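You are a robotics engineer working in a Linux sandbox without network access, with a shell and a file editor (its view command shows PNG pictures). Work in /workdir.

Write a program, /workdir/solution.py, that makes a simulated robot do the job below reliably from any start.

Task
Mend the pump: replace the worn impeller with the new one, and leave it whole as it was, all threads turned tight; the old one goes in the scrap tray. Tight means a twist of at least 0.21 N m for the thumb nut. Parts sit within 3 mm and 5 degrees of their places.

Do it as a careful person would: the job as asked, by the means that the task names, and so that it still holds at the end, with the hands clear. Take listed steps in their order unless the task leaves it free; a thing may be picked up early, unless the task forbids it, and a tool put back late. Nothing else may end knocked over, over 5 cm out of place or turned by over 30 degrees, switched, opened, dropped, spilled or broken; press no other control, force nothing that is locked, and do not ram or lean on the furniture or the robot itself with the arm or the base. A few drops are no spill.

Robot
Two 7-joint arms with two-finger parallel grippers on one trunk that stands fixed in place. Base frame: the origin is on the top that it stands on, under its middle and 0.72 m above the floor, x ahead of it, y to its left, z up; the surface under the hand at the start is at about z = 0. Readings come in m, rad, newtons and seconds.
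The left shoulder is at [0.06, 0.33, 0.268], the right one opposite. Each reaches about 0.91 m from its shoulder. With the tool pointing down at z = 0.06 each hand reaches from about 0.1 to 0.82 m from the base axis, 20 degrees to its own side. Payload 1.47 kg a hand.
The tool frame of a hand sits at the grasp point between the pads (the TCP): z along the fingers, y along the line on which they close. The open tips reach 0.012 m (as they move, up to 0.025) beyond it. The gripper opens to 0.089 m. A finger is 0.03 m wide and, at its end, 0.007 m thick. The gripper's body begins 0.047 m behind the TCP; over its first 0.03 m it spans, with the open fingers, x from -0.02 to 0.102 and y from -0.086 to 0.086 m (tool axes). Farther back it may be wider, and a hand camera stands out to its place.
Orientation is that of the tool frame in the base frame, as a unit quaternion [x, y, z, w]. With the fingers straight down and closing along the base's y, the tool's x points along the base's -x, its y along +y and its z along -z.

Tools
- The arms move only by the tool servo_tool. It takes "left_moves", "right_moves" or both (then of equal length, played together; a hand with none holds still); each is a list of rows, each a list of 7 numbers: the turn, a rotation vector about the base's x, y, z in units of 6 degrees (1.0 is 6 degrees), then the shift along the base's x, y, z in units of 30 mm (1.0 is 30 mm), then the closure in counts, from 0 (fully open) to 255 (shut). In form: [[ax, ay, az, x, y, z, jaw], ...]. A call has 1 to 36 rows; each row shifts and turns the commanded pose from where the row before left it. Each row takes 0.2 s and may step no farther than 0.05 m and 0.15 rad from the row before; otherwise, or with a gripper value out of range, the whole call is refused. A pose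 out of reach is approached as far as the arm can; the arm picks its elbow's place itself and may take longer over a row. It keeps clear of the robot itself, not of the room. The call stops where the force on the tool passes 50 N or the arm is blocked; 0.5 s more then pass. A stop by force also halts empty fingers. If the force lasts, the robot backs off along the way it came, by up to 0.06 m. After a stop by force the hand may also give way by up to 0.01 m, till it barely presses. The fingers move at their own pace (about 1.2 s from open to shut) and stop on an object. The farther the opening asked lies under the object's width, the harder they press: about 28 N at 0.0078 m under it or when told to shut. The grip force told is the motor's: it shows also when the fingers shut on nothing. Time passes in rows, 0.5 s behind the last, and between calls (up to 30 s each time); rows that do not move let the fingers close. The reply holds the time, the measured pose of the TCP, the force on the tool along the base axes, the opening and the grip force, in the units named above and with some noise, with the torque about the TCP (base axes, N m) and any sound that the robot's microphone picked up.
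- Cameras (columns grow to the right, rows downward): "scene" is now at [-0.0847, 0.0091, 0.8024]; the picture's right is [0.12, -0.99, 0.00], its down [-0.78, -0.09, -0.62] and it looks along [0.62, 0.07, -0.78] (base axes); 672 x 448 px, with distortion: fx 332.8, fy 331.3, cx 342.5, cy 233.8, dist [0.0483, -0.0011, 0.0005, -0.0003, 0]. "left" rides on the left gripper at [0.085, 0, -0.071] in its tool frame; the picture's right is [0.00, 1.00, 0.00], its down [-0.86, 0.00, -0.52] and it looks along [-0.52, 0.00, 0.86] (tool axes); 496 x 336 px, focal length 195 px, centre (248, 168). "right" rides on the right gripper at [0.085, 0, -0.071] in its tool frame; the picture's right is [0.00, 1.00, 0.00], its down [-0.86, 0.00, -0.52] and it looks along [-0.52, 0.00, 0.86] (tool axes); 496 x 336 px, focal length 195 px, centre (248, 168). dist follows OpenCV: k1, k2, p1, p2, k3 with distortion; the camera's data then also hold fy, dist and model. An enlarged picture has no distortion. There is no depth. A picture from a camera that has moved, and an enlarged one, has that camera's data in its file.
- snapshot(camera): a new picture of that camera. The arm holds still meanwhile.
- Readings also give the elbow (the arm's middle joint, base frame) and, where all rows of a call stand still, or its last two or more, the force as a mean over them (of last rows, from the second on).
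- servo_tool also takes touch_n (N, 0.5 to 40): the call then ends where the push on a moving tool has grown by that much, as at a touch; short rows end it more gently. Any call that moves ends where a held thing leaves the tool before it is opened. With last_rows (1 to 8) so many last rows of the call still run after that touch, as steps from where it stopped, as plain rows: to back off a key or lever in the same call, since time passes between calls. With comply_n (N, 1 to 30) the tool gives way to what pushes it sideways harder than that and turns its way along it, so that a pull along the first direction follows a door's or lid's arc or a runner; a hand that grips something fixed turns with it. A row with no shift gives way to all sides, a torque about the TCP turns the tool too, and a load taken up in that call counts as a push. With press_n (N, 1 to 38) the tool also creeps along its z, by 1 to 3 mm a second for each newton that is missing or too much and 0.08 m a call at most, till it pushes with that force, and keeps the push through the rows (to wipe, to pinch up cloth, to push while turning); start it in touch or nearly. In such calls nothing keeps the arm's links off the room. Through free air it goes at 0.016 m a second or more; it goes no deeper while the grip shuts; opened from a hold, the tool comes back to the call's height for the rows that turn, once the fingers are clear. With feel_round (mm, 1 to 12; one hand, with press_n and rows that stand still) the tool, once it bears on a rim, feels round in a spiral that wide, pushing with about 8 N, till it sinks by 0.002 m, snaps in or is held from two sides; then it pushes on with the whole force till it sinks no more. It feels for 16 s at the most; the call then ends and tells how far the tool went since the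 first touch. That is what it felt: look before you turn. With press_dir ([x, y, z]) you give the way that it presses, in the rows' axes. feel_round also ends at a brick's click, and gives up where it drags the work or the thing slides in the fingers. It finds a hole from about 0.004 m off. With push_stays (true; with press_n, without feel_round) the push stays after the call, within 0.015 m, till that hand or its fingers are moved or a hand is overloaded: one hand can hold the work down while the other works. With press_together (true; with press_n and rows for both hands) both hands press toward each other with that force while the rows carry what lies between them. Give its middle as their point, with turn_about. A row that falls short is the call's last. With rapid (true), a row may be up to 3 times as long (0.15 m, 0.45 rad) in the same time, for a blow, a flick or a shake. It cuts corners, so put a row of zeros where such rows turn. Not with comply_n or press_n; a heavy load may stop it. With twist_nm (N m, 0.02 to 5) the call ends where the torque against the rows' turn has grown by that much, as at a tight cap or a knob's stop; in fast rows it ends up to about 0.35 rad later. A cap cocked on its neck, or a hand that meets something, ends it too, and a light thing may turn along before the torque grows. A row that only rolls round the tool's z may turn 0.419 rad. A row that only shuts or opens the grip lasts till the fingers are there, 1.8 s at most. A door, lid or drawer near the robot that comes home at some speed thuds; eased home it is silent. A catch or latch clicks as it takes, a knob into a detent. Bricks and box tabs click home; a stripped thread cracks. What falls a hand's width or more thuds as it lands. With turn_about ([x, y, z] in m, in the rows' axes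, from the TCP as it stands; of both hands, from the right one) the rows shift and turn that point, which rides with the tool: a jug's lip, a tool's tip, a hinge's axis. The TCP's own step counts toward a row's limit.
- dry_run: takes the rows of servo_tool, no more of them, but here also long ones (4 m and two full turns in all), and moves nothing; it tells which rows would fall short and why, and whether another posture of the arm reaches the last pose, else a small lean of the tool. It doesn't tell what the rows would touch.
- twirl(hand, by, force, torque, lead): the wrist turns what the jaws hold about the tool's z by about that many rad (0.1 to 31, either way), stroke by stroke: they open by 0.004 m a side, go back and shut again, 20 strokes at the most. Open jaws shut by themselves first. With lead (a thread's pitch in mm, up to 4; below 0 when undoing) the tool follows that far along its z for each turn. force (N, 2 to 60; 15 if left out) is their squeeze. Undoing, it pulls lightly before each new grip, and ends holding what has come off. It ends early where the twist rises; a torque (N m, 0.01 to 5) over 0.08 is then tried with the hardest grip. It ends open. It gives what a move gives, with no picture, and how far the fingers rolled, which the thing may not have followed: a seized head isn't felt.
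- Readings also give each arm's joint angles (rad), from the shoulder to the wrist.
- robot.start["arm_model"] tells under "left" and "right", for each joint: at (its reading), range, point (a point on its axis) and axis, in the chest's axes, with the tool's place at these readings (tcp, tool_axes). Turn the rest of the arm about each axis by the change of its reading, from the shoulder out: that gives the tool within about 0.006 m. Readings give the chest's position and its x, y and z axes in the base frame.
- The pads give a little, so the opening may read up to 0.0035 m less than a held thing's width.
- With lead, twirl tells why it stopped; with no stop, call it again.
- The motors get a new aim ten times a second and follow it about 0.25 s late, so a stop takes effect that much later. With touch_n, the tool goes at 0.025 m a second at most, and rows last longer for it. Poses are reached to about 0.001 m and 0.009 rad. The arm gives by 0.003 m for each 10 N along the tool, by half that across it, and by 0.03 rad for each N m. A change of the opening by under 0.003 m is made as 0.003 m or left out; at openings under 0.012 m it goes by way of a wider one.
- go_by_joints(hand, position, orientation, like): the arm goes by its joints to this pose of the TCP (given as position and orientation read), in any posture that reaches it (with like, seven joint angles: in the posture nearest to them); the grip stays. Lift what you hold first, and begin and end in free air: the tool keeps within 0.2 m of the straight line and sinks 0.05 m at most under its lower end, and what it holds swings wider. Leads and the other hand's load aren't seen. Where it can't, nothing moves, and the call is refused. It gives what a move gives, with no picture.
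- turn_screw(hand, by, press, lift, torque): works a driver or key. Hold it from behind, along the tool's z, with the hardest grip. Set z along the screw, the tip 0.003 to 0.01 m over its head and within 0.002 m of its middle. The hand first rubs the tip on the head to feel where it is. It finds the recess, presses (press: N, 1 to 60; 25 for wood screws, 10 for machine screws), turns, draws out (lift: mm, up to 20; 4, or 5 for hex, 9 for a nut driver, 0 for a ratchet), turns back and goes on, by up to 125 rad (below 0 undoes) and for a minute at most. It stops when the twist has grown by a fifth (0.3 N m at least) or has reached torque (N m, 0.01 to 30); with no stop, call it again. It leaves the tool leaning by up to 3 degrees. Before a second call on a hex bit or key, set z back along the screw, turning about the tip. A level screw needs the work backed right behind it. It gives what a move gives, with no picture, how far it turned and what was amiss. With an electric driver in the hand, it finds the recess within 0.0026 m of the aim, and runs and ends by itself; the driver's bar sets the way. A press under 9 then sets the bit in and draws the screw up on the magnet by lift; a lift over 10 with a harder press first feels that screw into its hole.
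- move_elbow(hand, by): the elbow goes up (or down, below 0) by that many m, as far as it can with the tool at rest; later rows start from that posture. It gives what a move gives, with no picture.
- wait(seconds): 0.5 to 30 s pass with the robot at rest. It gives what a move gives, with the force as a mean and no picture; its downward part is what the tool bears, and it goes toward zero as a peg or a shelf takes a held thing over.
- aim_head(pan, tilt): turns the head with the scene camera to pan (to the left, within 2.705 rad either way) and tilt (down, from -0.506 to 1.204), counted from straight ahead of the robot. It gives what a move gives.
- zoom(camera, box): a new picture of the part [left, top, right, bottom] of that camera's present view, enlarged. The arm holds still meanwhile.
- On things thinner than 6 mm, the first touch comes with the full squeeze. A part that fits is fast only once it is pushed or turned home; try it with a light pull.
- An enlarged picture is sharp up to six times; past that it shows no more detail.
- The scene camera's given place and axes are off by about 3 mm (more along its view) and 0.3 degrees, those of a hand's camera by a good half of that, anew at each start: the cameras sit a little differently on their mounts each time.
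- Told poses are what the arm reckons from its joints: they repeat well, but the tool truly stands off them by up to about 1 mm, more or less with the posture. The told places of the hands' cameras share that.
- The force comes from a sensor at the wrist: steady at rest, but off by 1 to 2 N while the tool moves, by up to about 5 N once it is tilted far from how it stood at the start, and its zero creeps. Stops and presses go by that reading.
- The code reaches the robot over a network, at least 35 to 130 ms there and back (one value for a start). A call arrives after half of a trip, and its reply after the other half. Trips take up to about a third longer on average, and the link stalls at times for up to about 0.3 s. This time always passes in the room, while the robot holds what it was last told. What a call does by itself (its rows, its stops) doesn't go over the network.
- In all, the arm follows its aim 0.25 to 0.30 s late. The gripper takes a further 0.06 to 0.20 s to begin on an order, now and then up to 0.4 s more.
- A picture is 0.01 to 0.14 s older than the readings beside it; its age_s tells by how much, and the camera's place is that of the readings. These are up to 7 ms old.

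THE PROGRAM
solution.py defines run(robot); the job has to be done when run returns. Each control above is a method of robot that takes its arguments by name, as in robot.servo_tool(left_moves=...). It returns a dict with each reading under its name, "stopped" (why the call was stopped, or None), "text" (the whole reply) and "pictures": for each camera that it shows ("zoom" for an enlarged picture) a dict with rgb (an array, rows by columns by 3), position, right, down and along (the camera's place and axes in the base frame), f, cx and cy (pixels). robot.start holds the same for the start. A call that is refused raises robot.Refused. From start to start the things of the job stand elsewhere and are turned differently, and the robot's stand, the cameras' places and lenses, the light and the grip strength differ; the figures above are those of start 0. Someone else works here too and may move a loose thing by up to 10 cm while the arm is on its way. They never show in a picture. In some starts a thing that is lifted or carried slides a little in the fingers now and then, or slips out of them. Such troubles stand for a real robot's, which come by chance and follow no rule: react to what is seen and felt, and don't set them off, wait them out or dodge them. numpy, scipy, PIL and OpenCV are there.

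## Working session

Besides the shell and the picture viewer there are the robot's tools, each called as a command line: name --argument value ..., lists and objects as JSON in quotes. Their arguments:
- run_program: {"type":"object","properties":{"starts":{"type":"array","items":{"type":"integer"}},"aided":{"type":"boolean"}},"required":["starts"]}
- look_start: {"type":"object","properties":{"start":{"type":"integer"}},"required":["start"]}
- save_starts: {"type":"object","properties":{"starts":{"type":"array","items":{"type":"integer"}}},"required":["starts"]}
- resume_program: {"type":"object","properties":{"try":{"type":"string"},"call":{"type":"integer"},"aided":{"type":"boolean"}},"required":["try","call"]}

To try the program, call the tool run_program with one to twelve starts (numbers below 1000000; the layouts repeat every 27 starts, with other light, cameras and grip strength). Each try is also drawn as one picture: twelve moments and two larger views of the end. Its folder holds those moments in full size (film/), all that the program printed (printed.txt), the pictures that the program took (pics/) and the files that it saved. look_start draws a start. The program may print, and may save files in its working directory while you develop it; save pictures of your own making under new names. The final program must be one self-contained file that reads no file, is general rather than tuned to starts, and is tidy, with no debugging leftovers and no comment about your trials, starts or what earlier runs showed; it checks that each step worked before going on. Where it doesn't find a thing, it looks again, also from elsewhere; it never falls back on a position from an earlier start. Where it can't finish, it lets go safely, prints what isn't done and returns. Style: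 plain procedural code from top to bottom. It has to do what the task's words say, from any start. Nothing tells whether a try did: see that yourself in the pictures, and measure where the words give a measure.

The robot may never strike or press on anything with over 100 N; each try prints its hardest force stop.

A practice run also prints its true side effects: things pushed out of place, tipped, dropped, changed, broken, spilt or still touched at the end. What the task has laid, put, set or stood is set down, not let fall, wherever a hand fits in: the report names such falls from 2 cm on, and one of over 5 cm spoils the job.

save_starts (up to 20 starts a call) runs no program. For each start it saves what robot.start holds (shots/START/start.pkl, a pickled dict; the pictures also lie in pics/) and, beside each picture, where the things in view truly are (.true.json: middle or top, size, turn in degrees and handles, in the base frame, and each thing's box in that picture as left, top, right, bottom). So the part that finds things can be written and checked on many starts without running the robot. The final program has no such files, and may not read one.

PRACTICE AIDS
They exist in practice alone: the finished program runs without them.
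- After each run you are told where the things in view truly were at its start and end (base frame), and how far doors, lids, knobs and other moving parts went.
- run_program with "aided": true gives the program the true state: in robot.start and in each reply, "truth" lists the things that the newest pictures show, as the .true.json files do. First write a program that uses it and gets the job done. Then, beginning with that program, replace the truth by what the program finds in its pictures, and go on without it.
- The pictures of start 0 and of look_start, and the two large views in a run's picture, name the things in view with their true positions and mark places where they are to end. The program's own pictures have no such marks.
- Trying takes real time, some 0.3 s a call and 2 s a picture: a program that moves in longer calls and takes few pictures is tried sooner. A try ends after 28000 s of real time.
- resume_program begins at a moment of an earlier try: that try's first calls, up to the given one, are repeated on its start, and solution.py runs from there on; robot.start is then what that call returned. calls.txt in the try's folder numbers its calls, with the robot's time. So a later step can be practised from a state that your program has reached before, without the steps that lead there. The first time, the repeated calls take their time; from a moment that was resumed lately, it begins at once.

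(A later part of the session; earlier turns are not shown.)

```bash
cd /workdir; cat dev/p5_plan.py dev/p6_steps.py
```

```text
# ---------------------------------------------------------------- choosing a hand, a grip and a place

def grip_for(kind, lean, heading=0.0):
    """The tool's pose in the frame of the upright part that it holds."""
    turn = attitude(heading, lean)
    return (kind.tips + HALF_FINGER * abs(np.sin(lean))) * UP - TIP * turn.apply(UP), turn


def holding(grip, foot, yaw):
    """The tool's pose when the part stands at `foot`."""
    return foot + upright(yaw).apply(grip[0]), upright(yaw) * grip[1]


def held_at(job, hand, part):
    """The place and turn of the part in the hand."""
    position, turn = tool_pose(job, hand)
    own = turn * part.grip[1].inv()
    return position - own.apply(part.grip[0]), own


def pump_shape(job):
    """The pump as upright cylinders (place, radius, top); its outlet may be on either side."""
    outlet = upright(job.pump.yaw).apply(np.concatenate([OUTLET, -OUTLET]))
    things = [(job.pump.at, 0.053, COVER.seat)] + [(job.pump.at + point, 0.01, 0.068) for point in outlet]
    for nut in job.nuts:
        things += [(nut.seat, 0.018, COVER.seat), (nut.seat, 0.003, STUD_TOP)]
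    return things


def obstacles(job, part, foot):
    """Upright cylinders (x, y, radius, top) that a hand must keep clear of with the part at `foot`."""
    things = [(shoulder, 0.065, 0.34) for shoulder in SHOULDER.values()] + [(POLE, 0.06, 1.0)]
    astray = apart(foot, part.seat) > 0.005
    if astray:
        things += pump_shape(job) + [(job.pump.at, 0.09, 0.008)]
    for other in job.parts:
        if other is not part and not other.lost and (astray or not other.seated):
            radius = 0.053 if other.kind is COVER and other.seated else other.kind.radius
            things += [(other.at, radius, other.at[2] + other.kind.tips - 0.005),
                       (other.at, other.kind.width / 2, other.at[2] + other.kind.height)]
    if in_tray(job, foot, -0.02):
        rim = [level(angle) / abs(level(angle)).max() for angle in np.arange(96) * np.pi / 48]
        things += [(job.tray.at + point, 0.003, TRAY_RIM) for point in upright(job.tray.yaw).apply(rim) * 0.073]
    else:
        things.append((job.tray.at, 0.09, TRAY_RIM))
    return np.array([[*at[:2], radius, top] for at, radius, top in things])


def efforts(job, hand, part, grip, foot, yaws):
    """How awkward it is to hold the part at `foot` at each yaw; 0 is easy, over 15 not worth a try."""
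    turned = Rot.from_rotvec(np.outer(yaws, UP))
    positions, axes = foot + turned.apply(grip[0]), (turned * grip[1]).as_matrix()
    shape = HAND_SHAPE[:, :3].copy()
    shape[:4, 1] += np.sign(shape[:4, 1]) * (part.pinch.width - NUT.width) / 2
    shape[:4, 2] += tip_reach(part.pinch.width) - TIP
    balls = positions[:, None] + (axes @ shape.T).transpose(0, 2, 1)

    wrists = balls[:, -1] - SHOULDER[hand]
    reach = np.hypot(apart(wrists) - 0.076, wrists[:, 2])
    effort = np.maximum(0.24 - reach, reach - 0.56).clip(0) / 0.03 + 20 * ((reach < 0.14) | (reach > 0.645))

    (heading, lean), azimuth = heading_and_lean(grip[1]), bearing(foot - SHOULDER[hand])
    headings = yaws + heading
    spins = abs(wrap(headings - azimuth - SIDE[hand] * SPIN_MIDDLE))
    effort += 0.1 * spins + (spins - 2.0).clip(0) * 2 + 20 * (spins > SPIN_LIMIT)
    effort += 15 * (axes[:, :, 2] @ level(azimuth) - 0.6).clip(0)     # in line with the forearm, the wrist flips
    for place, bad_heading in job.snags:
        effort += 5 * (apart(place, positions) < 0.05) * np.exp(-(wrap(headings - bad_heading) / 0.5) ** 2)

    things = obstacles(job, part, foot)
    gaps = np.hypot((apart(balls[:, :, None], things) - things[:, 2]).clip(0),
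                    (balls[:, :, None, 2] - things[:, 3]).clip(0)).min(-1) - HAND_SHAPE[:, 3]
    effort += ((0.025 - gaps).clip(0) / 0.01).sum(1) + 10 * (gaps < -0.003).any(1)
    low = np.sin(lean) ** 4
    off_bench = (HAND_SHAPE[:, 3] * (1 + low) + 0.02 - on_map(job.headroom, balls)).clip(0).sum(1)
    return effort + off_bench * (10 + 100 * low)


def yaws_for(job, hand, part, foot):
    """The ways round that the part may be put at `foot`. One that is still to be turned over goes crosswise."""
    if part.lost:
        return bearing(foot - SHOULDER[hand]) + np.array([-1.9, -1.6, -1.3, 1.3, 1.6, 1.9])
    if part.pinch is COVER:
        return (job.pump.yaw if foot is part.seat else part.yaw) + np.array([0, np.pi])
    return HEADINGS


def way_to(job, hand, part, grip, foot, first=()):
    """The easiest yaw at which the hand can bring the part to `foot` after the poses `first`, or None."""
    yaws = yaws_for(job, hand, part, foot)
    start = stance_of(hand, first[-1], SIDE[hand] * SPIN_MIDDLE) if first else present_stance(job, hand)
    turning = abs(wrap(yaws + heading_and_lean(grip[1])[0] - start[0] - start[3]))
    effort = efforts(job, hand, part, grip, foot, yaws) + turning * (1.5 if part.kind is COVER else 0.3)
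    for k in np.argsort(effort)[:12]:
        onward = route(hand, start, holding(grip, foot, yaws[k]), travel_height(job, part))
        if effort[k] < 15 and can_follow(job, hand, [*first, *onward]):
            return yaws[k]
    return None


def way_down(job, hand, grasp):
    """Poses that lead the open hand over a grasp and down to it."""
    return route(hand, present_stance(job, hand), raised(grasp, HOVER), travel_height(job)) + [grasp]


def by_hand(job, options):
    """The options (cost, hand, ...) in order of cost, hand by hand; each hand is made ready in its turn."""
    options = sorted(options, key=lambda option: option[0])
    for hand in dict.fromkeys(option[1] for option in options):
        take_hand(job, hand)
        yield from [option[1:] for option in options if option[1] == hand][:40]


def choose_grasp(job, part, goal):
    """A hand, grip and yaw to take the part with and, if there is a goal, to bring it there; or None."""
    straight = goal is part.seat or (part.seated and part.kind is not IMPELLER)
    options, ruled_out = [], set()
    for hand, lean in product(SIDE, (0.0,) if straight else part.kind.leans):
        grip = grip_for(part.kind, lean)
        headings = yaws_for(job, hand, part, part.at.copy())
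        effort = efforts(job, hand, part, grip, part.at, headings)
        effort += 3 * abs(lean) + 2 * (hand != job.hand) + 2 * (hand not in job.mount)
        if goal is not None:
            effort += efforts(job, hand, part, grip, goal, yaws_for(job, hand, part, goal)).min()
        options += [(cost, hand, lean, heading) for cost, heading in zip(effort, headings) if cost < 17]
    for hand, lean, heading in by_hand(job, options):
        yaw = part.yaw if part.kind is COVER else heading
        grip = grip_for(part.kind, lean, heading - yaw)
        poses = way_down(job, hand, holding(grip, part.at, yaw))
        if (hand, lean) not in ruled_out and can_follow(job, hand, poses):
            if goal is None or way_to(job, hand, part, grip, goal, poses) is not None:
                return hand, grip, yaw
            ruled_out.add((hand, lean))
    return None


def free_spots(job, hand, part):
    """Places on the bare bench for the part in this hand, the handiest first."""
    spots = GRID[::3, ::3].reshape(-1, 3)
    spots = spots[(apart(spots, job.pump.at) < 0.6) & (apart(spots, job.tray.at) > 0.1)]
    room = np.minimum(on_map(CELL * ndimage.distance_transform_edt(job.bare), spots), on_map(job.headroom, spots))
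    shunned = part.dead_ends + [at for at, _ in job.snags]
    things = np.vstack([obstacles(job, part, np.zeros(3))] + [[*at[:2], 0.03, 0] for at in shunned])
    room = np.minimum(room, (apart(spots[:, None], things) - things[:, 2]).min(1)) - part.kind.radius
    goal = job.tray.at if part is job.worn else part.seat
    cost = apart(spots, part.seat) + 3 * ((0.12 if part.lost else 0.05) - room).clip(0) + 10 * (room < 0.015)
    cost += sum(2 * (0.3 - apart(spots, column)).clip(0) for column in (POLE, *SHOULDER.values()))
    cost += 5 * (SHOULDER[hand][0] + 0.04 - spots[:, 0]).clip(0)     # behind the shoulders, the arms cross
    if part.kind is NUT and job.worn.seated:     # nothing heavy is to be carried over a nut
        for end in (job.tray.at, job.new.at, *free_spots(job, hand, job.cover)[:1]):
            cost += 3 * (0.09 - np.minimum(off_line(spots, job.pump.at, end), apart(spots, end) - 0.04)).clip(0)

    def effort_at_goal(user):
        return 2 * (user != hand) + min(efforts(job, user, part, grip_for(part.kind, lean), goal, HEADINGS).min()
                                        + 3 * abs(lean) for lean in (part.kind.leans if part is job.worn else (0.0,)))

    for user in {hand, min(SIDE, key=effort_at_goal)}:
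        cost += 3 * (abs(apart(spots, SHOULDER[user]) - 0.46) - (0.06 if part.lost else 0.13)).clip(0)
    chosen = []
    for k in np.argsort(cost):
        if cost[k] < 10 and len(chosen) < 16 and (apart(spots[chosen], spots[k]) > 0.05).all():
            chosen.append(k)
            cost[k] += 0.05 * efforts(job, hand, part, part.grip, spots[k], yaws_for(job, hand, part, spots[k])).min()
    return spots[sorted(chosen, key=lambda k: cost[k])]


def waist_height(kind, tilt):
    """How high a part's waist is as it stands upright, lies on its side or stands on its head."""
    return np.interp(tilt, [0, np.pi / 2, np.pi], [kind.waist, kind.radius, kind.height - kind.waist])


def righting_grips(kind, tilt):
    """Ways to take a part that lies at this tilt and to set it down, upright if one move will do it.

    Each way has a cost, the camera's side (0: the one that the part's top points to, pi: the other),
    the grip about the waist, the grip about the spot under it once it is set down, and the tilt then.
    """
    def over_corner(lean, ahead, depth):
        return HALF_FINGER * abs(np.sin(lean)) + ahead * np.sin(lean) + depth * np.cos(lean)

    ends = (0.0, np.pi / 2, np.pi) if kind is NUT else (0.0,)
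    for side, end, put_lean, ahead in product((0.0, np.pi), ends, LEANS, (0.0, -0.006, 0.006, -0.011, 0.011)):
        take_lean = put_lean - np.cos(side) * (tilt - end)
        if -0.56 < take_lean < 1.12:
            lean, room = (take_lean, waist_height(kind, tilt)) if kind is NUT else (put_lean, kind.waist)
            depth = min(0.012, (room - kind.tips - over_corner(lean, ahead, 0.0)) / np.cos(lean))
            height = max(waist_height(kind, end), over_corner(put_lean, ahead, depth))
            fall = height - waist_height(kind, end)
            if depth > 0.002 and fall < 0.009:
                take, put, pinch = attitude(0.0, take_lean), attitude(0.0, put_lean), [ahead, 0, TIP - depth]
                cost = 9 * end + 2 * (abs(take_lean) + abs(put_lean)) + 100 * abs(ahead) + 400 * (fall - depth)
                yield cost, side, (-take.apply(pinch), take), (height * UP - put.apply(pinch), put), end


def edge_reach(edge):
    """The point of an edge pinch in the tool's frame."""
    return (tip_reach(edge.width) - EDGE_DEPTH) * UP


def turning_grips(kind, tilt):
    """Ways like those of `righting_grips` to take an overturned part by its edge and stand it on the far edge."""
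    edge, reach = kind.edge, edge_reach(kind.edge)
    for side, take_lean in product((0.0, np.pi), LEANS):
        put_lean = take_lean + np.cos(side) * (tilt - ON_EDGE)
        if edge.least_lean < put_lean < 1.45:
            take, put = attitude(0.0, take_lean), attitude(0.0, put_lean)
            pinch = (kind.radius - edge.arm * np.cos(ON_EDGE)) * level(side) + edge.arm * np.sin(ON_EDGE) * UP
            cost = 2 * (take_lean ** 2 + put_lean ** 2)
            yield cost, side, (-take.apply(reach), take), (pinch - put.apply(reach), put), 0.0


def handles(part, turn):
    """The points that a part, turned so, can be pinched at; each with the sides that its top leans to, and its tilt."""
    if part.pinch is COVER.edge:
        ears = zip((1, -1), turn.apply([[1, 0, 0], [-1, 0, 0]]))
        return [(part.pinch.point * [end, 1, 1], np.array([bearing(ear)]), np.pi - np.arcsin(ear[2]))
                for end, ear in ears]
    sides = HEADINGS if np.sin(tilt_of(turn)) < 0.01 else np.array([bearing(turn.apply(UP))])
    return [(part.pinch.point if part.pinch.arm else part.kind.waist * UP, sides, tilt_of(turn))]


def choose_righting(job, part, lying):
    """A hand, a point of the part, a heading, two grips and the final tilt for setting down a part that lies so."""
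    overturned = part.kind is not NUT and tilt_of(lying.turn) > ON_EDGE + 0.1
    part.pinch, options = part.kind.edge if overturned else part.kind, []
    for hand, (point, sides, tilt) in product(SIDE, handles(part, lying.turn)):
        for cost, side, take, put, end in (turning_grips if overturned else righting_grips)(part.kind, tilt):
            effort = efforts(job, hand, part, take, lying.at + lying.turn.apply(point), sides + side)
            options += [(cost + own + 2 * (hand != job.hand), hand, point, heading, take, put, end)
                        for own, heading in zip(effort, sides + side) if own < 28]
    for hand, point, heading, take, put, end in by_hand(job, options):
        if can_follow(job, hand, way_down(job, hand, holding(take, lying.at + lying.turn.apply(point), heading))):
            return hand, point, heading, take, put, end
    raise Setback(f"neither hand can get at the {part.name}")


# ---------------------------------------------------------------- measuring the pump

def roll_range(job, hand, higher=HOVER):
    """How far the last joint can turn either way, both at the present place and this much higher."""
    ends, up = [], rows_through(job, hand, [raised(tool_pose(job, hand), higher)])
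    for limit in (-SPIN_LIMIT, SPIN_LIMIT):
        angle = limit - spin_joint(job, hand)
        rows = roll_rows(job, hand, angle)
        free = len(rows)
        for first in ([], up):
            short = first_short_row(job, hand, first + rows)
            free = free if short is None else min(free, max(short - len(first) - 0.5, 0))
        ends.append(spin_joint(job, hand) + angle * free / len(rows))
    if ends[1] - ends[0] < 1.0:
        raise snagged(job, hand, f"the {hand} wrist has no room to turn")
    return ends


def calibrate(job, hand):
    """From over the pump, look at it from three sides to learn where it is and how the camera sits on the hand."""
    low, high = roll_range(job, hand, 0.02)
    position, views = tool_pose(job, hand)[0], []
    job.mount.pop(hand, None)
    for spin, higher in zip(np.linspace(low, high, 7)[1::2], (0.02, 0.0, 0.01)):
        play(job, hand, roll_rows(job, hand, spin - spin_joint(job, hand)))
        follow(job, hand, [(position + higher * UP, tool_pose(job, hand)[1])])
        views.append(close_up(job, hand, job.pump.at + 0.02 * UP, 0.103))
    fits = [fit_resting(view, PUMP, job.pump.at, upright(job.pump.yaw), 0.021) for view in views]
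    fit = fit_outline(views, PUMP, np.mean([fit.at for fit in fits], axis=0),
                      max(fits, key=lambda fit: fit.share).turn, np.array([0.005, 0.005, 0, 0, 0, 0.05]),
                      np.array([0.002, 0.002, 0.003, 0.003, 0.003, 0.003]))
< truncated lines 268-382 >
...s(job, hand, part.pinch.width + 0.012))
    if feel(job, hand, raised(tool_pose(job, hand), 0.03), 8):
        raise Setback(f"the fingers caught on the {part.name}")


def swing_down(job, hand, part, foot):
    """Lay a part that stands on its far edge on its foot, by an arc about that edge; it swivels in the fingers."""
    position, turn = tool_pose(job, hand)
    (heading, lean), reach, arm = heading_and_lean(turn), edge_reach(part.pinch), part.pinch.arm
    pinch = position + turn.apply(reach)
    tilts = np.linspace(np.arcsin(min(pinch[2] / arm, 0.98)), max(np.arcsin((EDGE_DEPTH + 0.003) / arm), 0.2), 9)
    arc = arm * (np.outer(np.sin(tilts), UP) - np.outer(np.cos(tilts), level(bearing(pinch - foot))))
    turns = [attitude(heading, lean * min(share, 1)) for share in np.linspace(2, 0, 9)]
    poses = [(pinch + point - arc[0] - turn.apply(reach), turn) for point, turn in zip(arc, turns)]
    play(job, hand, rows_through(job, hand, poses[1:], 0.005, 0.06), touch_n=20)


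def lower(job, hand, part, foot, yaw):
    """From over `foot`, set the part down there and let go of it."""
    pose = holding(part.grip, foot, yaw)
    touched = feel(job, hand, raised(pose, 0.012), 4) or feel(job, hand, raised(pose, -0.012), 4, 0.002)
    if part.pinch.arm:
        swing_down(job, hand, part, foot)
    elif not touched or held_at(job, hand, part)[0][2] > foot[2] + 0.011:
        raise snagged(job, hand, f"the {part.name} found no firm footing")
    let_go(job, hand, part)
    part.at = foot.copy() if part.pinch.arm else np.append(part.at[:2], foot[2])


def put_on_bench(job, hand, part):
    for spot in free_spots(job, hand, part):
        yaw = way_to(job, hand, part, part.grip, spot)
        if yaw is not None:
            travel(job, hand, raised(holding(part.grip, spot, yaw), 0.05))
            return lower(job, hand, part, spot, yaw)
    raise Setback(f"there is no room on the bench for the {part.name}")


def set_aside(job, part):
    """Move a part from where it is to a handy place on the bench."""
    hand = pick_up(job, part)
    if hand is None:
        part.lost, part.not_at = not part.seated, part.not_at + [part.at]
        raise Setback(f"neither hand can get at the {part.name}")
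    put_on_bench(job, hand, part)


def carry(job, part, goal, height):
    """Bring a part to `height` over its goal, by way of the bench if need be. Gives the hand and the yaw."""
    hand = pick_up(job, part, goal)
    if hand is None:
        part.dead_ends.append(part.at.copy())
        set_aside(job, part)
        hand = pick_up(job, part, goal)
    yaw = None if hand is None else way_to(job, hand, part, part.grip, goal)
    if yaw is None:
        raise Setback(f"neither hand can bring the {part.name} to its place")
    travel(job, hand, raised(holding(part.grip, goal, yaw), height))
    return hand, yaw


# ---------------------------------------------------------------- picking up after a fall

def settled(job, part, found):
    """A measured place and turn, evened out to the nearest way in which the part can lie on something level."""
    tilt, axis = tilt_of(found.turn), found.turn.apply(UP)
    waist = found.at + part.kind.waist * axis
    step, leeway = (np.pi / 2, 0.4) if part.kind is NUT else (np.pi, 0.1)
    even = round(tilt / step) * step
    if abs(tilt - even) > leeway:
        return found
    turn = Rot.from_euler("ZY", [bearing(axis) if np.sin(even) > 0.5 else yaw_of(found.turn), even])
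    lying = TRAY_FLOOR * in_tray(job, waist) + waist_height(part.kind, even)
    if abs(waist[2] - lying) < (0.003 if apart(waist, job.pump.at) < 0.1 else 0.015):
        waist[2] = lying
    return SimpleNamespace(at=waist - turn.apply(part.kind.waist * UP), turn=turn)


def stand_up(job, part, lying):
    """Take a part as it lies and set it on the bench, upright or nearer to it."""
    hand, point, heading, take, put, end = choose_righting(job, part, lying)
    grasp = holding(take, lying.at + lying.turn.apply(point), heading)
    fit = look_down(job, hand, part.kind, lying.at, lying.turn, grasp, 0.009)
    if fit is None:
        raise snagged(job, hand, f"the {part.name} does not lie as it seemed to")
    heading += (fit.turn * lying.turn.inv()).as_rotvec()[2]
    approach(job, hand, part, holding(take, fit.at + fit.turn.apply(point), heading))
    shut_on(job, hand, part)
    part.grip, part.yaw, part.not_at, job.held = put, heading, [], part
    lift_off(job, hand, part)
    part.lost = end > 0
    put_on_bench(job, hand, part)
    part.lost = True


def retrieve(job, part):
    """Find a part that fell or was moved, and see to it that it stands upright, on the bench or on its pin."""
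    kind = part.kind
    for _ in range(6):
        found = settled(job, part, locate(job, part))
        part.at, part.yaw, part.pinch = found.at.copy(), yaw_of(found.turn), kind
        standing = tilt_of(found.turn) < 0.01
        on_pin = apart(part.at, part.seat) < 0.004 and kind.seat - 0.006 < part.at[2] < kind.rest + 0.004
        part.seated = standing and on_pin
        if part.seated:
            part.at[2] = np.clip(part.at[2], kind.seat, kind.rest)
        handy = min(efforts(job, hand, part, grip_for(kind, 0.0), part.at, HEADINGS).min() for hand in SIDE) < 8
        if part.seated or (standing and part.at[2] < 0.001 and (handy or kind is not NUT)):
            part.lost = False
            return
        stand_up(job, part, found)
    raise Setback(f"the {part.name} cannot be stood up")


# ---------------------------------------------------------------- the threads

def regrip(job, hand, nut, axis, spin):
    """Let go of a nut, roll the last joint to `spin`, centre on the nut's axis and grip again."""
    play(job, hand, jaw_rows(job, hand, NUT.width + 0.009))
    if play(job, hand, roll_rows(job, hand, spin - spin_joint(job, hand)), twist_nm=0.4):
        raise Setback(f"the fingers met something beside the {nut.name}")
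    follow(job, hand, [(axis, attitude(heading_and_lean(tool_pose(job, hand)[1])[0]))], 0.01)
    shut_on(job, hand, nut)


def unscrew(job, hand, nut):
    """Turn a nut that stands between the fingers until a light pull lifts it."""
    low, high = roll_range(job, hand)
    axis, risen = tool_pose(job, hand)[0] + 0.001 * UP, 0.0
    for _ in range(int(10 * 2 * np.pi / (high - low)) + 1):
        regrip(job, hand, nut, axis + risen * UP, low)
        play(job, hand, roll_rows(job, hand, high - low))
        risen = min(risen + PITCH * (high - low) / (2 * np.pi), NUT.rest - nut.at[2])
        before = tool_pose(job, hand)
        if not feel(job, hand, raised(before, 0.008), 8):
            nut.at = nut.at + (risen + tool_pose(job, hand)[0][2] - before[0][2]) * UP
            return
    raise Setback(f"the {nut.name} does not come off its thread")


def run_down(job, hand, nut, axis, low, high):
    """Turn a nut clockwise, stroke by stroke, until it begins to bind."""
    for _ in range(int(9 * 2 * np.pi / (high - low)) + 1):
        regrip(job, hand, nut, axis, high)
        down = [[0, 0, 0, 0, 0, -PITCH / 0.03, job.jaw[hand]]]
        if play(job, hand, down + roll_rows(job, hand, low - high), twist_nm=0.15):
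            return
    raise Setback(f"the {nut.name} does not take its thread")


def screw_tight(job, hand, nut):
    """Turn home a nut that stands on its stud between the fingers, until it has twice withstood the twist."""
    axis = holding(grip_for(NUT, 0.0), nut.seat, 0.0)[0] + 0.004 * UP     # the fingertips keep off the cover
    (low, high), withstood = roll_range(job, hand), 0
    for twist in TIGHT_TWISTS:
        if not withstood:
            run_down(job, hand, nut, axis, low, high)
        regrip(job, hand, nut, axis, (low + high) / 2)
        reply = call(job, "twirl", hand=hand, by=4.0, force=30, lead=PITCH * 1000, torque=twist)
        withstood += "rose to the torque" in reply["text"]
        play(job, hand, jaw_rows(job, hand, NUT.width + 0.012))
        if withstood == 2:
            return
    raise Setback(f"the {nut.name} does not turn tight")


# ---------------------------------------------------------------- the steps of the job

def check_grip(job, hand, part):
    """See whether the part has slid in the fingers, and allow for it."""
    at, turn = held_at(job, hand, part)
    view = close_up(job, hand, at + 0.5 * part.kind.height * UP, part.kind.radius + 0.012)
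    fit = fit_held(view, part, at, turn)
    if fit.share < 0.5:
        raise Setback(f"the {part.name} sits askew in the fingers")
    position, tool = tool_pose(job, hand)
    across, offset = tool.apply([0, 1, 0]), position - fit.at
    part.grip = fit.turn.inv().apply(offset - (offset @ across) * across), fit.turn.inv() * tool


def sink(job, hand, part):
    """Let the part down, pushing harder only once it is on its pin. Tells whether it got on."""
    def height():
        return held_at(job, hand, part)[0][2]

    kind = part.kind
    for force in (4, 6, 8):
        if height() > kind.rest + 0.0015:
            depth = height() - kind.rest + 0.003 + force / 2500     # the arm gives a little under the push
            feel(job, hand, raised(tool_pose(job, hand), -depth), force, 0.002)
    for force in PUSHES:
        if kind is not NUT and kind.rest + 0.0015 < height() < kind.mouth - 0.005:
            work_along(job, hand, part, -force)
    return height() < kind.mouth - 0.005


def push_on(job, hand, part, yaw):
    """From over its seat, find the pin with the part and push it down on it."""
    check_grip(job, hand, part)
    for ahead, aside in PROBES:
        over = part.seat + upright(yaw).apply([ahead, aside, part.kind.mouth + 0.006 - part.kind.seat])
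        settle(job, hand, holding(part.grip, over, yaw))
        if sink(job, hand, part):
            return
        feel(job, hand, holding(part.grip, over, yaw), 8)
    raise Setback(f"the {part.name} does not find its pin")


def check_seated(job, hand, part):
    """Look at a part that has been put on the pump and measure how it sits."""
    kind, heading = part.kind, heading_and_lean(tool_pose(job, hand)[1])[0]
    part.at, part.yaw = part.seat.copy(), job.pump.yaw
    travel(job, hand, raised(holding(grip_for(kind, 0.0), part.seat, heading), HOVER))
    play(job, hand, jaw_rows(job, hand, FULL_OPENING))
    view = close_up(job, hand, part.seat + 0.5 * kind.height * UP, kind.radius + 0.02)
    _, at, turn = best_match(view, kind, part.seat + np.outer(np.arange(30) / 1000, UP), [upright(part.yaw)], 0.0015)
    fit = fit_outline([view], kind, at, turn, np.array([0.0005, 0.0005, 0.005, 0, 0, 0.01]))
    if fit.share < 0.5 or abs(fit.at - part.seat).max() > (0.003 if hand in job.mount else 0.005):
        part.lost = True
        raise Setback(f"the {part.name} does not sit right")


def refit(job, part):
    """Put a part on the pump; a nut is turned tight."""
    hand, yaw = carry(job, part, part.seat, part.kind.mouth + 0.015 - part.kind.seat)
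    push_on(job, hand, part, yaw)
    part.seated = True
    if part.kind is NUT:
        part.at, part.lost, job.held = part.seat.copy(), True, None
        screw_tight(job, hand, part)
        part.lost = False
    else:
        let_go(job, hand, part)
    check_seated(job, hand, part)


def scrap(job, part):
    """Lay a part in the scrap tray."""
    hand, yaw = carry(job, part, job.tray.at, 0.08)
    for _ in range(3):
        expected = job.tray.at
        find_tray(job, [snapshot(job, hand)])
        if apart(job.tray.at, expected) < 0.015:
            break
        yaw = way_to(job, hand, part, part.grip, job.tray.at)
        if yaw is None:
            raise Setback("the scrap tray is out of this hand's reach")
        travel(job, hand, raised(holding(part.grip, job.tray.at, yaw), 0.08))
    lower(job, hand, part, job.tray.at, yaw)
    fit = look_down(job, hand, part.kind, part.at, upright(yaw), holding(part.grip, part.at, yaw), 0.018)
    find_tray(job, [snapshot(job, hand)])
    if fit is None or not in_tray(job, fit.at, 0.03):
        part.lost = True
        raise Setback(f"the {part.name} is not in the scrap tray")


def recover(job):
    """After a setback, free the hand: stand what it holds on the bench, and rise."""
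    hand, part = job.hand, job.held
    if hand is None:
        return
    if part and rise(job, hand, travel_height(job, part)):
        put_on_bench(job, hand, part)
        part.lost = True
    elif part:
        part.at, part.lost, job.held = tool_pose(job, hand)[0] * [1, 1, 0], True, None
    play(job, hand, jaw_rows(job, hand, job.now[hand + "_gripper_width"] + 0.01))
    if not rise(job, hand, travel_height(job)):
        raise Setback("the hand is caught")


def persist(job, step, *arguments, tries=8):
    """Do a step, and after a setback start it afresh. Tells whether it got done."""
    for attempt in range(tries):
        try:
            if attempt:
                recover(job)
            step(job, *arguments)
            return True
        except (Setback, ValueError, cv2.error) as setback:     # the last two: a view with nothing in it to fit
            print("Setback:", setback)
    return False


def withdraw(job):
    """Let go safely and take the hand clear of the work."""
    recover(job)
    if job.hand:
        park(job, job.hand)


def new_part(name, kind, colour, seated):
    seat = np.zeros(3)
    return SimpleNamespace(name=name, kind=kind, colour=colour, seat=seat, at=seat, yaw=0.0, seated=seated,
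                           lost=False, not_at=[], dead_ends=[], pinch=kind, grip=grip_for(kind, 0.0))


def run(robot):
    nuts = [new_part("thumb nut", NUT, "red", True) for _ in range(2)]
    cover = new_part("pump cover", COVER, "grey", True)
    worn = new_part("worn impeller", IMPELLER, "brown", True)
    new = new_part("new impeller", IMPELLER, "white", False)
    job = SimpleNamespace(
        robot=robot, now=dict(robot.start), jaw={"left": 0.0, "right": 0.0}, hand=None, held=None,
        mount={}, pump=None, pump_seen={}, tray=SimpleNamespace(), snags=[],
        nuts=nuts, cover=cover, worn=worn, new=new, parts=[*nuts, cover, worn, new])
    steps = [("find the pump, the tray and the new impeller", survey),
             ("measure the pump", measure_pump),
             ("take off the first nut", set_aside, nuts[0]),
             ("take off the second nut", set_aside, nuts[1]),
             ("take off the cover", set_aside, cover),
             ("lay the worn impeller in the scrap tray", scrap, worn),
             ("fit the new impeller", refit, new),
             ("fit the cover", refit, cover),
             ("fit and tighten the first nut", refit, nuts[0]),
             ("fit and tighten the second nut", refit, nuts[1])]
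    while steps and persist(job, *steps[0][1:]):
        steps.pop(0)
    undone = [step[0] for step in steps] + ([] if persist(job, withdraw) else ["take the hands clear"])
    print("Not done: " + "; ".join(undone) if undone else "The pump is mended.")
```

View /workdir/runs/052_start429/film.png

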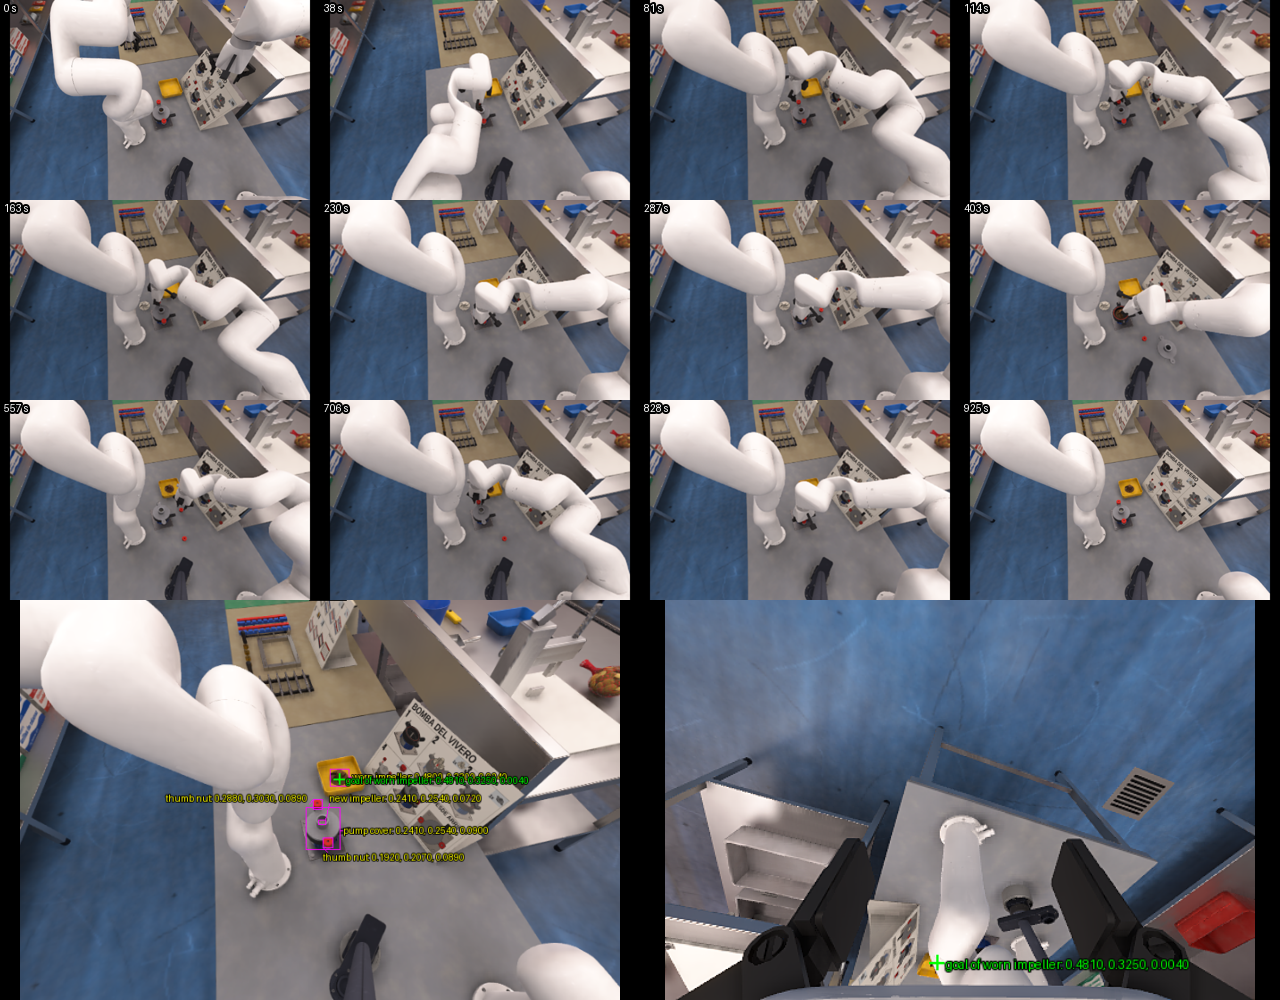

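```bash
cd /workdir; grep -n "firm footing" -B28 -A22 runs/052_start429/log.txt | cut -c1-260
```

```text
19-[  73.5 #55]   look pump v007 at [239.0, 256.9, 72.0] moved [-2.6, 2.4] share 0.74 
20-[  73.5 #55]   calibrated [-1.4, 1.0, 2.7, -0.9, -0.9, -0.2] at [240.9, 255.7, 72.0] yaw 45.08 share 0.95
21-[  73.5 #55] == set_aside thumb nut dry runs 13
22-[  75.8 #57]   choose_grasp ('thumb nut', ('right', [1.57, 0.0]))
23-[  80.9 #60]   look thumb nut v008 at [288.9, 303.5, 80.0] moved [0.0, -0.3] share 1.00 
24-[ 101.7 #78]    stop {'touch_n': 8}  [289.1, 303.8, 109.1] [-0.1, 0.1, -0.3] 0.01 0.0267 
25-[ 113.1 #84]    stop {'touch_n': 8}  [288.8, 303.5, 109.6] [-0.6, -0.2, 0.0] 0.03 0.0279 
26-[ 124.5 #90]    stop {'touch_n': 8}  [288.7, 303.5, 111.7] [0.2, 0.3, 0.0] 0.02 0.0279 
27-[ 135.8 #96]    stop {'touch_n': 8}  [288.7, 303.4, 111.6] [0.1, 0.3, 0.1] 0.02 0.0276 
28-[ 147.0 #102]    stop {'touch_n': 8}  [288.7, 303.8, 113.6] [0.0, -0.1, -0.5] 0.02 0.0273 
29-[ 158.2 #108]    stop {'touch_n': 8}  [288.5, 303.3, 114.0] [-1.2, -0.4, -0.1] 0.01 0.0273 
30-[ 187.0 #122]    stop {'touch_n': 4}  [355.3, 170.8, 28.0] [0.3, -0.2, 0.1] 0.0 0.0273 
31-[ 190.1 #124]   let_go ('thumb nut', [355.6, 170.5, -0.2])
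32-[ 190.1 #124] == set_aside thumb nut dry runs 20
33-[ 190.1 #125]   choose_grasp ('thumb nut', ('right', [1.31, -0.0]))
34-[ 196.2 #129]   look thumb nut v009 at [192.6, 207.7, 80.0] moved [-0.3, 0.1] share 1.00 
35-[ 217.1 #147]    stop {'touch_n': 8}  [192.2, 207.7, 108.4] [-0.9, -1.1, -0.3] 0.02 0.0276 
36-[ 228.3 #153]    stop {'touch_n': 8}  [192.4, 207.7, 109.7] [-0.1, 0.5, 0.0] 0.01 0.0276 
37-[ 239.6 #159]    stop {'touch_n': 8}  [192.2, 207.6, 109.9] [-0.9, -0.6, -0.4] 0.02 0.0267 
38-[ 250.8 #165]    stop {'touch_n': 8}  [192.1, 207.5, 110.7] [-1.2, -0.8, -0.2] 0.01 0.0273 
39-[ 261.9 #171]    stop {'touch_n': 8}  [192.3, 207.6, 111.6] [-0.6, 0.0, -0.1] -0.02 0.0276 
40-[ 272.8 #177]    stop {'touch_n': 8}  [192.5, 207.9, 113.0] [-0.7, -0.3, -0.1] 0.01 0.0276 
41-[ 297.3 #191]    stop {'touch_n': 4}  [190.4, 65.0, 28.7] [0.1, -0.5, 0.4] 0.0 0.0279 
42-[ 300.6 #193]   let_go ('thumb nut', [190.2, 65.1, 0.1])
43-[ 300.6 #193] == set_aside pump cover dry runs 27
44-[ 301.5 #195]   choose_grasp ('pump cover', ('right', [0.79, -0.0]))
45-[ 307.8 #199]   look pump cover v010 at [241.0, 255.8, 72.0] moved [0.1, 0.1] share 0.92 
46-[ 330.8 #211]    stop {'touch_n': 4}  [325.1, -174.5, 61.8] [-0.3, -0.6, -1.1] -0.01 0.0381 
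47:Setback: the pump cover found no firm footing
48-[ 345.4 #218]    stop {'touch_n': 4}  [205.4, -69.8, 39.4] [-0.2, -0.2, -1.1] -0.01 0.0381 
49-[ 348.6 #220]   let_go ('pump cover', [205.8, -69.8, -0.0])
50-[ 355.3 #224]    elbow right [-35.0, -377.1, 546.1] -> [-2.0, -396.0, 552.0] 1.1s None
51-[ 359.7 #227]   snapshot right v011
52-[ 359.7 #227]   spot_part ('pump cover', 1.0, [206.8, -69.8, 0.0])
53-[ 359.7 #228]   choose_grasp ('pump cover', ('right', [0.84, 0.0]))
54-[ 365.1 #231]   look pump cover v012 at [206.2, -69.2, 0.0] moved [-0.6, 0.5] share 0.99 
55-[ 388.9 #244]    stop {'touch_n': 4}  [205.2, -68.7, 38.9] [0.0, -0.5, 0.6] 0.01 0.0381 
56-[ 392.3 #246]   let_go ('pump cover', [205.3, -68.7, -0.2])
57-[ 392.3 #246] == scrap worn impeller dry runs 37
58-[ 392.3 #248]   choose_grasp ('worn impeller', ('right', [1.57, 0.52]))
59-[ 396.2 #251]   look worn impeller v013 at [240.7, 255.1, 52.0] moved [-0.2, -0.6] share 0.88 
60-[ 410.4 #262]    stop {'touch_n': 8}  [240.4, 243.4, 105.4] [-1.4, -0.4, 0.1] -0.01 0.0219 
61-[ 420.7 #269]   snapshot right v014
62-[ 420.7 #269]   spot_tray (np.float64(0.59), [480.0, 330.0, 0.0])
63-[ 427.4 #271]    stop {'touch_n': 4}  [472.6, 322.6, 57.6] [-0.1, -0.2, 0.7] 0.03 0.0219 
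64-[ 430.8 #273]   let_go ('worn impeller', [480.7, 330.7, 4.3])
65-[ 433.2 #276]   look worn impeller v015 at [479.9, 330.9, 4.0] moved [-0.8, 0.2] share 0.99 
66-[ 433.2 #277]   snapshot right v016
67-[ 433.2 #277]   spot_tray (np.float64(1.03), [480.0, 325.0, 0.0])
68-[ 433.2 #277] == refit new impeller dry runs 41
69-[ 442.7 #282]   choose_grasp ('new impeller', ('left', [1.05, 0.0]))
```

```bash
cd /workdir; sed -n '/^def calibrate/,/^def swing_down/p' dev/p6_steps.py; cat dev/tail.py
```

```text
def calibrate(job, hand):
    """From over the pump, look at it from three sides to learn where it is and how the camera sits on the hand."""
    low, high = roll_range(job, hand, 0.02)
    position, views = tool_pose(job, hand)[0], []
    job.mount.pop(hand, None)
    for spin, higher in zip(np.linspace(low, high, 7)[1::2], (0.02, 0.0, 0.01)):
        play(job, hand, roll_rows(job, hand, spin - spin_joint(job, hand)))
        follow(job, hand, [(position + higher * UP, tool_pose(job, hand)[1])])
        views.append(close_up(job, hand, job.pump.at + 0.02 * UP, 0.103))
    fits = [fit_resting(view, PUMP, job.pump.at, upright(job.pump.yaw), 0.021) for view in views]
    fit = fit_outline(views, PUMP, np.mean([fit.at for fit in fits], axis=0),
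                      max(fits, key=lambda fit: fit.share).turn, np.array([0.005, 0.005, 0, 0, 0, 0.05]),
                      np.array([0.002, 0.002, 0.003, 0.003, 0.003, 0.003]))
    if fit.share < 0.6:
        raise Setback(f"the {hand} camera's views of the pump do not agree")
    job.mount[hand], job.pump_seen[hand] = fit.mount, SimpleNamespace(at=fit.at, yaw=yaw_of(fit.turn))
    place_pump(job, job.pump_seen[hand])
    job.cover.yaw = job.pump.yaw


def measure_with(job, hand):
    """Take a hand over the pump, if it gets there, and let it measure."""
    take_hand(job, hand)
    for spin in (-0.9, 0.0, -1.8, 0.9, 1.8):
        heading = bearing(job.pump.at - SHOULDER[hand]) + SIDE[hand] * spin
        over = holding(grip_for(COVER, 0.0), job.pump.at + HOVER * UP, heading)
        if can_follow(job, hand, route(hand, present_stance(job, hand), over, travel_height(job))):
            job.jaw[hand] = 0.0
            travel(job, hand, over)
            return calibrate(job, hand)


def measure_pump(job):
    """Let each hand that has room over the pump measure it; the one that is better placed comes last."""
    for hand in sorted(SIDE, key=lambda hand: -abs(apart(job.pump.at, SHOULDER[hand]) - 0.48)):
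        persist(job, measure_with, hand, tries=3)
    if not job.pump_seen:
        raise Setback("neither hand can measure the pump")


# ---------------------------------------------------------------- handling a part

def look_down(job, hand, kind, at, turn, grasp, span):
    """Take the open hand over a grasp and measure from there where the part is. Gives None if it is not there."""
    job.jaw[hand] = 0.0
    travel(job, hand, raised(grasp, HOVER))
    view = close_up(job, hand, at + turn.apply(0.5 * kind.height * UP), kind.radius + 0.02)
    fit = fit_resting(view, kind, at, turn, span)
    return fit if fit.share > (0.7 if kind is NUT and tilt_of(turn) < 0.1 else 0.45) else None


def approach(job, hand, part, grasp):
    """From over a grasp, bring the open fingers round the part, the last of the way along their length."""
    play(job, hand, jaw_rows(job, hand, part.pinch.width + (0.012 if part.kind is NUT else 0.018)))
    for distance in (0.045, 0.0):
        pose = grasp[0] - distance * grasp[1].apply(UP), grasp[1]
        if feel(job, hand, pose, 6):
            raise snagged(job, hand, f"the fingers met something on the way to the {part.name}")
        settle(job, hand, pose)


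def shut_on(job, hand, part):
    if not holds(job, hand, part):
        play(job, hand, jaw_rows(job, hand, 0.0))
    if not holds(job, hand, part):
        raise Setback(f"the fingers missed the {part.name}")


def work_along(job, hand, part, force):
    """Turn a part that binds on its pin to and fro, while pulling it up or, with a force below 0, pushing it down."""
    position, turn = tool_pose(job, hand)
    angles = (0.15 if part.kind is IMPELLER else 0.005) * np.sin(np.arange(1, 13) * np.pi / 6)
    poses = [(part.seat + upright(angle).apply(position - part.seat), upright(angle) * turn) for angle in angles]
    play(job, hand, rows_through(job, hand, poses), press_n=abs(force), press_dir=[0, 0, int(np.sign(force))])


def lift_off(job, hand, part):
    """Raise the part in the hand clear of its pin, or off the bench and out from under what juts from the pump."""
    pulls = list(PUSHES) if part.seated and part.kind is not NUT else []
    on_pump, part.seated = part.at[2] > 0.04, False
    clear = tool_pose(job, hand)[0][2] + max(on_pump * (part.kind.mouth + 0.006 - part.at[2]), 0.008)
    while feel(job, hand, raised(tool_pose(job, hand), max(clear - tool_pose(job, hand)[0][2], 0.002)), 8):
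        if not pulls:
            raise Setback(f"the {part.name} does not lift")
        work_along(job, hand, part, pulls.pop(0))
    overhang = part.kind.radius + 0.011 + max(radius - apart(part.at, at) for at, radius, _ in pump_shape(job))
    if not on_pump and overhang > 0:
        position, turn = tool_pose(job, hand)
        feel(job, hand, (position + (overhang + 0.005) * level(bearing(part.at - job.pump.at)), turn), 8)
    if not rise(job, hand, travel_height(job, part) + part.lost * part.kind.width):
        raise snagged(job, hand, f"the {part.name} is caught")


def pick_up(job, part, goal=None):
    """Take a part off the pump or the bench. Gives the hand, or None if none can bring it to `goal`."""
    for _ in range(4):
        if part.lost:
            retrieve(job, part)
        choice = choose_grasp(job, part, goal)
        if choice is None:
            return None
        hand, grip, yaw = choice
        fit = look_down(job, hand, part.kind, part.at, upright(yaw), holding(grip, part.at, yaw),
                        0.006 if part.seated else 0.018)
        if fit:
            break
        part.lost, part.not_at = True, part.not_at + [part.at]
    else:
        raise Setback(f"the {part.name} is not where it seemed to be")
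    part.at, part.yaw = fit.at, yaw_of(fit.turn)
    approach(job, hand, part, holding(grip, part.at, part.yaw))
    if part.kind is NUT and part.seated:
        unscrew(job, hand, part)
    shut_on(job, hand, part)
    position, turn = tool_pose(job, hand)
    if part.kind is not COVER:
        part.yaw = heading_and_lean(turn)[0]
    own = upright(part.yaw).inv()
    part.grip, part.not_at, job.held = (own.apply(position - part.at) * [1, 0, 1], own * turn), [], part
    lift_off(job, hand, part)
    return hand


def let_go(job, hand, part):
    """Open the fingers round a part that stands by itself, and rise clear of it."""
    at, turn = held_at(job, hand, part)
    part.at, part.yaw, job.held = at, yaw_of(turn), None
    play(job, hand, jaw_rows(job, hand, part.pinch.width + 0.012))
    if feel(job, hand, raised(tool_pose(job, hand), 0.03), 8):
        raise Setback(f"the fingers caught on the {part.name}")


def swing_down(job, hand, part, foot):


# ======== development logging ========
import pickle, time, traceback
np.set_printoptions(precision=4, suppress=True, linewidth=170)
DEV = SimpleNamespace(job=None, n=0, calls=0, dry=0, truth={})
_print = print
def print(*a, **k):
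    with open("log.txt", "a") as f: _print(*a, file=f)
    if a and str(a[0]).startswith(("Setback", "Not done", "The ")): _print(str(DEV.job.now["time"]), " ".join(map(str, a))[:110])
def log(*a): print(f"[{DEV.job.now['time']:6.1f} #{DEV.calls}]" if DEV.job else "", *a, flush=True)
def mm(v): return np.round(np.asarray(v) * 1000, 1).tolist()
def true_of(part, near):
    t = DEV.job.now.get("truth")
    if not t: return None
    t = t["things"] if isinstance(t, dict) else t
    c = [x for x in t if x["name"] == getattr(part, "name", "pump cover")]
    if not c: return None
    x = min(c, key=lambda x: np.linalg.norm(np.array(x["centre"]) - near))
    return x
def versus(part, at, turn=None):
    h = part.kind.height / 2 * (turn.apply(UP) if turn is not None else UP)
    x = true_of(part, at + h)
    return "" if x is None else f"err {mm(at + h - x['centre'])} true tilt {x.get('tilt')} yaw {x['yaw']}"
_call = call
def call(job, control, **k):
    DEV.job = job; DEV.calls += 1
    before, t0 = np.array(job.now[k.get("hand", "left") + "_elbow"]), job.now["time"]
    r = _call(job, control, **k)
    if control == "dry_run":
        DEV.dry += 1
        if "would fall short" in r["text"] and DEV.dry < 400: print("      dry:", r["text"].split("would fall short")[1][:110].replace("\n", " "))
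    elif control == "move_elbow":
        h = k["hand"]
        if r["stopped"] or np.linalg.norm(np.array(r[h + "_elbow"]) - before) > 0.02: log("   elbow", h, mm(before), "->", mm(r[h + "_elbow"]), f"{r['time'] - t0:.1f}s", r["stopped"])
    elif control == "twirl": log("twirl", k["torque"], " | ".join(l for l in r["text"].split("\n") if not l.startswith(("time", "left_", "right_", "chest", "head")))[:330])
    elif control == "servo_tool":
        h = "left" if "left_moves" in k else "right"
        odd = [l for l in r["text"].split("\n") if not l.startswith(("time", "left_", "right_", "chest", "head", "stopped", "truth", "stops so far", "left j", "right j")) and "asked" not in l and l.strip()]
        if r["stopped"] or odd or np.linalg.norm(r[h + "_contact_force"]) > 8:
            log("   stop" if r["stopped"] else "   note", {a: b for a, b in k.items() if "moves" not in a}, "" if "asked" in str(r["stopped"]) else r["stopped"], mm(r[h + "_position"]), r[h + "_contact_force"], r[h + "_moment"][2], r[h + "_gripper_width"], " ".join(odd)[:200])
    return r
def keep_view(view, tag, kind=None, fit=None):
    DEV.n += 1
    im = (cv2.cvtColor(view.lab, cv2.COLOR_Lab2BGR) * 255).round().clip(0, 255).astype(np.uint8)
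    raw = {k: v for k, v in vars(view).items() if k not in ("lab", "hidden")}
    pickle.dump((raw, cv2.imencode(".png", im)[1], {k: v for k, v in DEV.job.now.items() if k != "pictures"}, DEV.job.hand, fit and (fit.at, fit.turn.as_quat())), open(f"v{DEV.n:03d}_{tag}.pkl", "wb"))
    if fit is not None:
        p, _ = outline(kind, fit.turn.inv().apply(view.at - fit.at), 64)
        for q in project(view, fit.at + fit.turn.apply(p)): cv2.circle(im, (int(q[0] * 8), int(q[1] * 8)), 7, (0, 255, 0), -1, cv2.LINE_AA, 3)
    cv2.imwrite(f"v{DEV.n:03d}_{tag}.jpg", im)
    return f"v{DEV.n:03d}"
_fit_resting = fit_resting
def fit_resting(view, kind, at, turn, span):
    f = _fit_resting(view, kind, at, turn, span)
    part = next((p for p in DEV.job.parts if p.kind is kind and (kind is not IMPELLER or apart(p.at, at) < 0.05)), None)
    log("  look", part.name if part else "pump", keep_view(view, "stand", kind, f), "at", mm(f.at), "moved", mm(f.at - at)[:2], f"share {f.share:.2f}", versus(part, f.at, f.turn) if part else "")
    return f
_fit_lying = fit_lying
def fit_lying(job, views, part, around):
    t = time.process_time(); f = _fit_lying(job, views, part, around)
    names = [keep_view(remounted(v, f.mount) if f else v, "lying", part.kind, f) for v in views]
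    pickle.dump((part.name, around, {k: v for k, v in vars(job).items() if k not in ("robot", "now")}, f and f.mount), open(f"{names[0]}_case.pk", "wb"))
    log("  lying", part.name, names, f"cpu {time.process_time() - t:.0f}", f and (mm(f.at), f"tilt {np.degrees(tilt_of(f.turn)):.0f} share {f.share:.2f}", versus(part, f.at, f.turn)))
    return f
_fit_held = fit_held
def fit_held(view, part, at, turn):
    f = _fit_held(view, part, at, turn)
    log("  held", part.name, keep_view(view, "held", part.kind, f), "slid", mm(turn.inv().apply(f.at - at)), np.degrees((turn.inv() * f.turn).as_rotvec()).round(1)[1:], f"share {f.share:.2f}", versus(part, f.at, f.turn))
    return f
_fit_outline = fit_outline
def fit_outline(views, kind, at, turn, freedom, mount_freedom=np.zeros(6)):
    f = _fit_outline(views, kind, at, turn, freedom, mount_freedom)
    if mount_freedom[3]: log("  calibrated", mm(f.mount), "at", mm(f.at), f"yaw {np.degrees(bearing(f.turn.apply([1,0,0]))):.2f} share {f.share:.2f}")
    elif freedom[0] == 0.0005: log("  seated?", keep_view(views[0], "seat", kind, f), mm(f.at), f"share {f.share:.2f}")
    return f
_snapshot = snapshot
def snapshot(job, camera):
    v = _snapshot(job, camera); log("  snapshot", camera, keep_view(v, camera)); return v
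def traced(name, show):
    inner = globals()[name]
    def outer(*a, **k):
        r = inner(*a, **k); log(" ", name, show(r, *a)); return r
    globals()[name] = outer
traced("choose_grasp", lambda r, job, part, goal: (part.name, r and (r[0], np.round(heading_and_lean(upright(r[2]) * r[1][1]), 2).tolist())))
#traced("roll_range", lambda r, job, hand: (np.round(r, 2).tolist(), "J7", spin_joint(job, hand), "spin", round(present_stance(job, hand)[3], 2)))
traced("spot_tray", lambda r, *a: (round(r[0], 2), r[1] is not None and mm(r[1])))
traced("choose_righting", lambda r, job, part, lying: (r[0], "heading %.2f leans %.2f %.2f end %.2f" % (r[2], heading_and_lean(r[3][1])[1], heading_and_lean(r[4][1])[1], r[5])))
traced("spot_part", lambda r, job, view, part, *a: (part.name, round(float(r[0]), 2), r[1] is not None and mm(r[1])))
traced("let_go", lambda r, job, hand, part: (part.name, mm(part.at)))
traced("push_on", lambda r, job, hand, part, yaw: (part.name, "off seat", mm(held_at(job, hand, part)[0] - part.seat), job.now[hand + "_contact_force"]))
_persist = persist
def persist(job, step, *a, **k):
    DEV.job = job
    pickle.dump({k: v for k, v in vars(job).items() if k not in ("robot", "now")}, open(f"job_{DEV.calls}.pkl", "wb"))
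    log("==", step.__name__, *[getattr(p, "name", p) for p in a], "dry runs", DEV.dry)
    return _persist(job, step, *a, **k)

_recover = recover
def recover(job):
    t = job.now.get("truth")
    for x in t or []:
        if x["name"] in ("thumb nut", "pump cover", "new impeller", "worn impeller"): log("   true", x["name"], x["centre"], "tilt", x["tilt"], x["foot_top_z"])
    return _recover(job)
```

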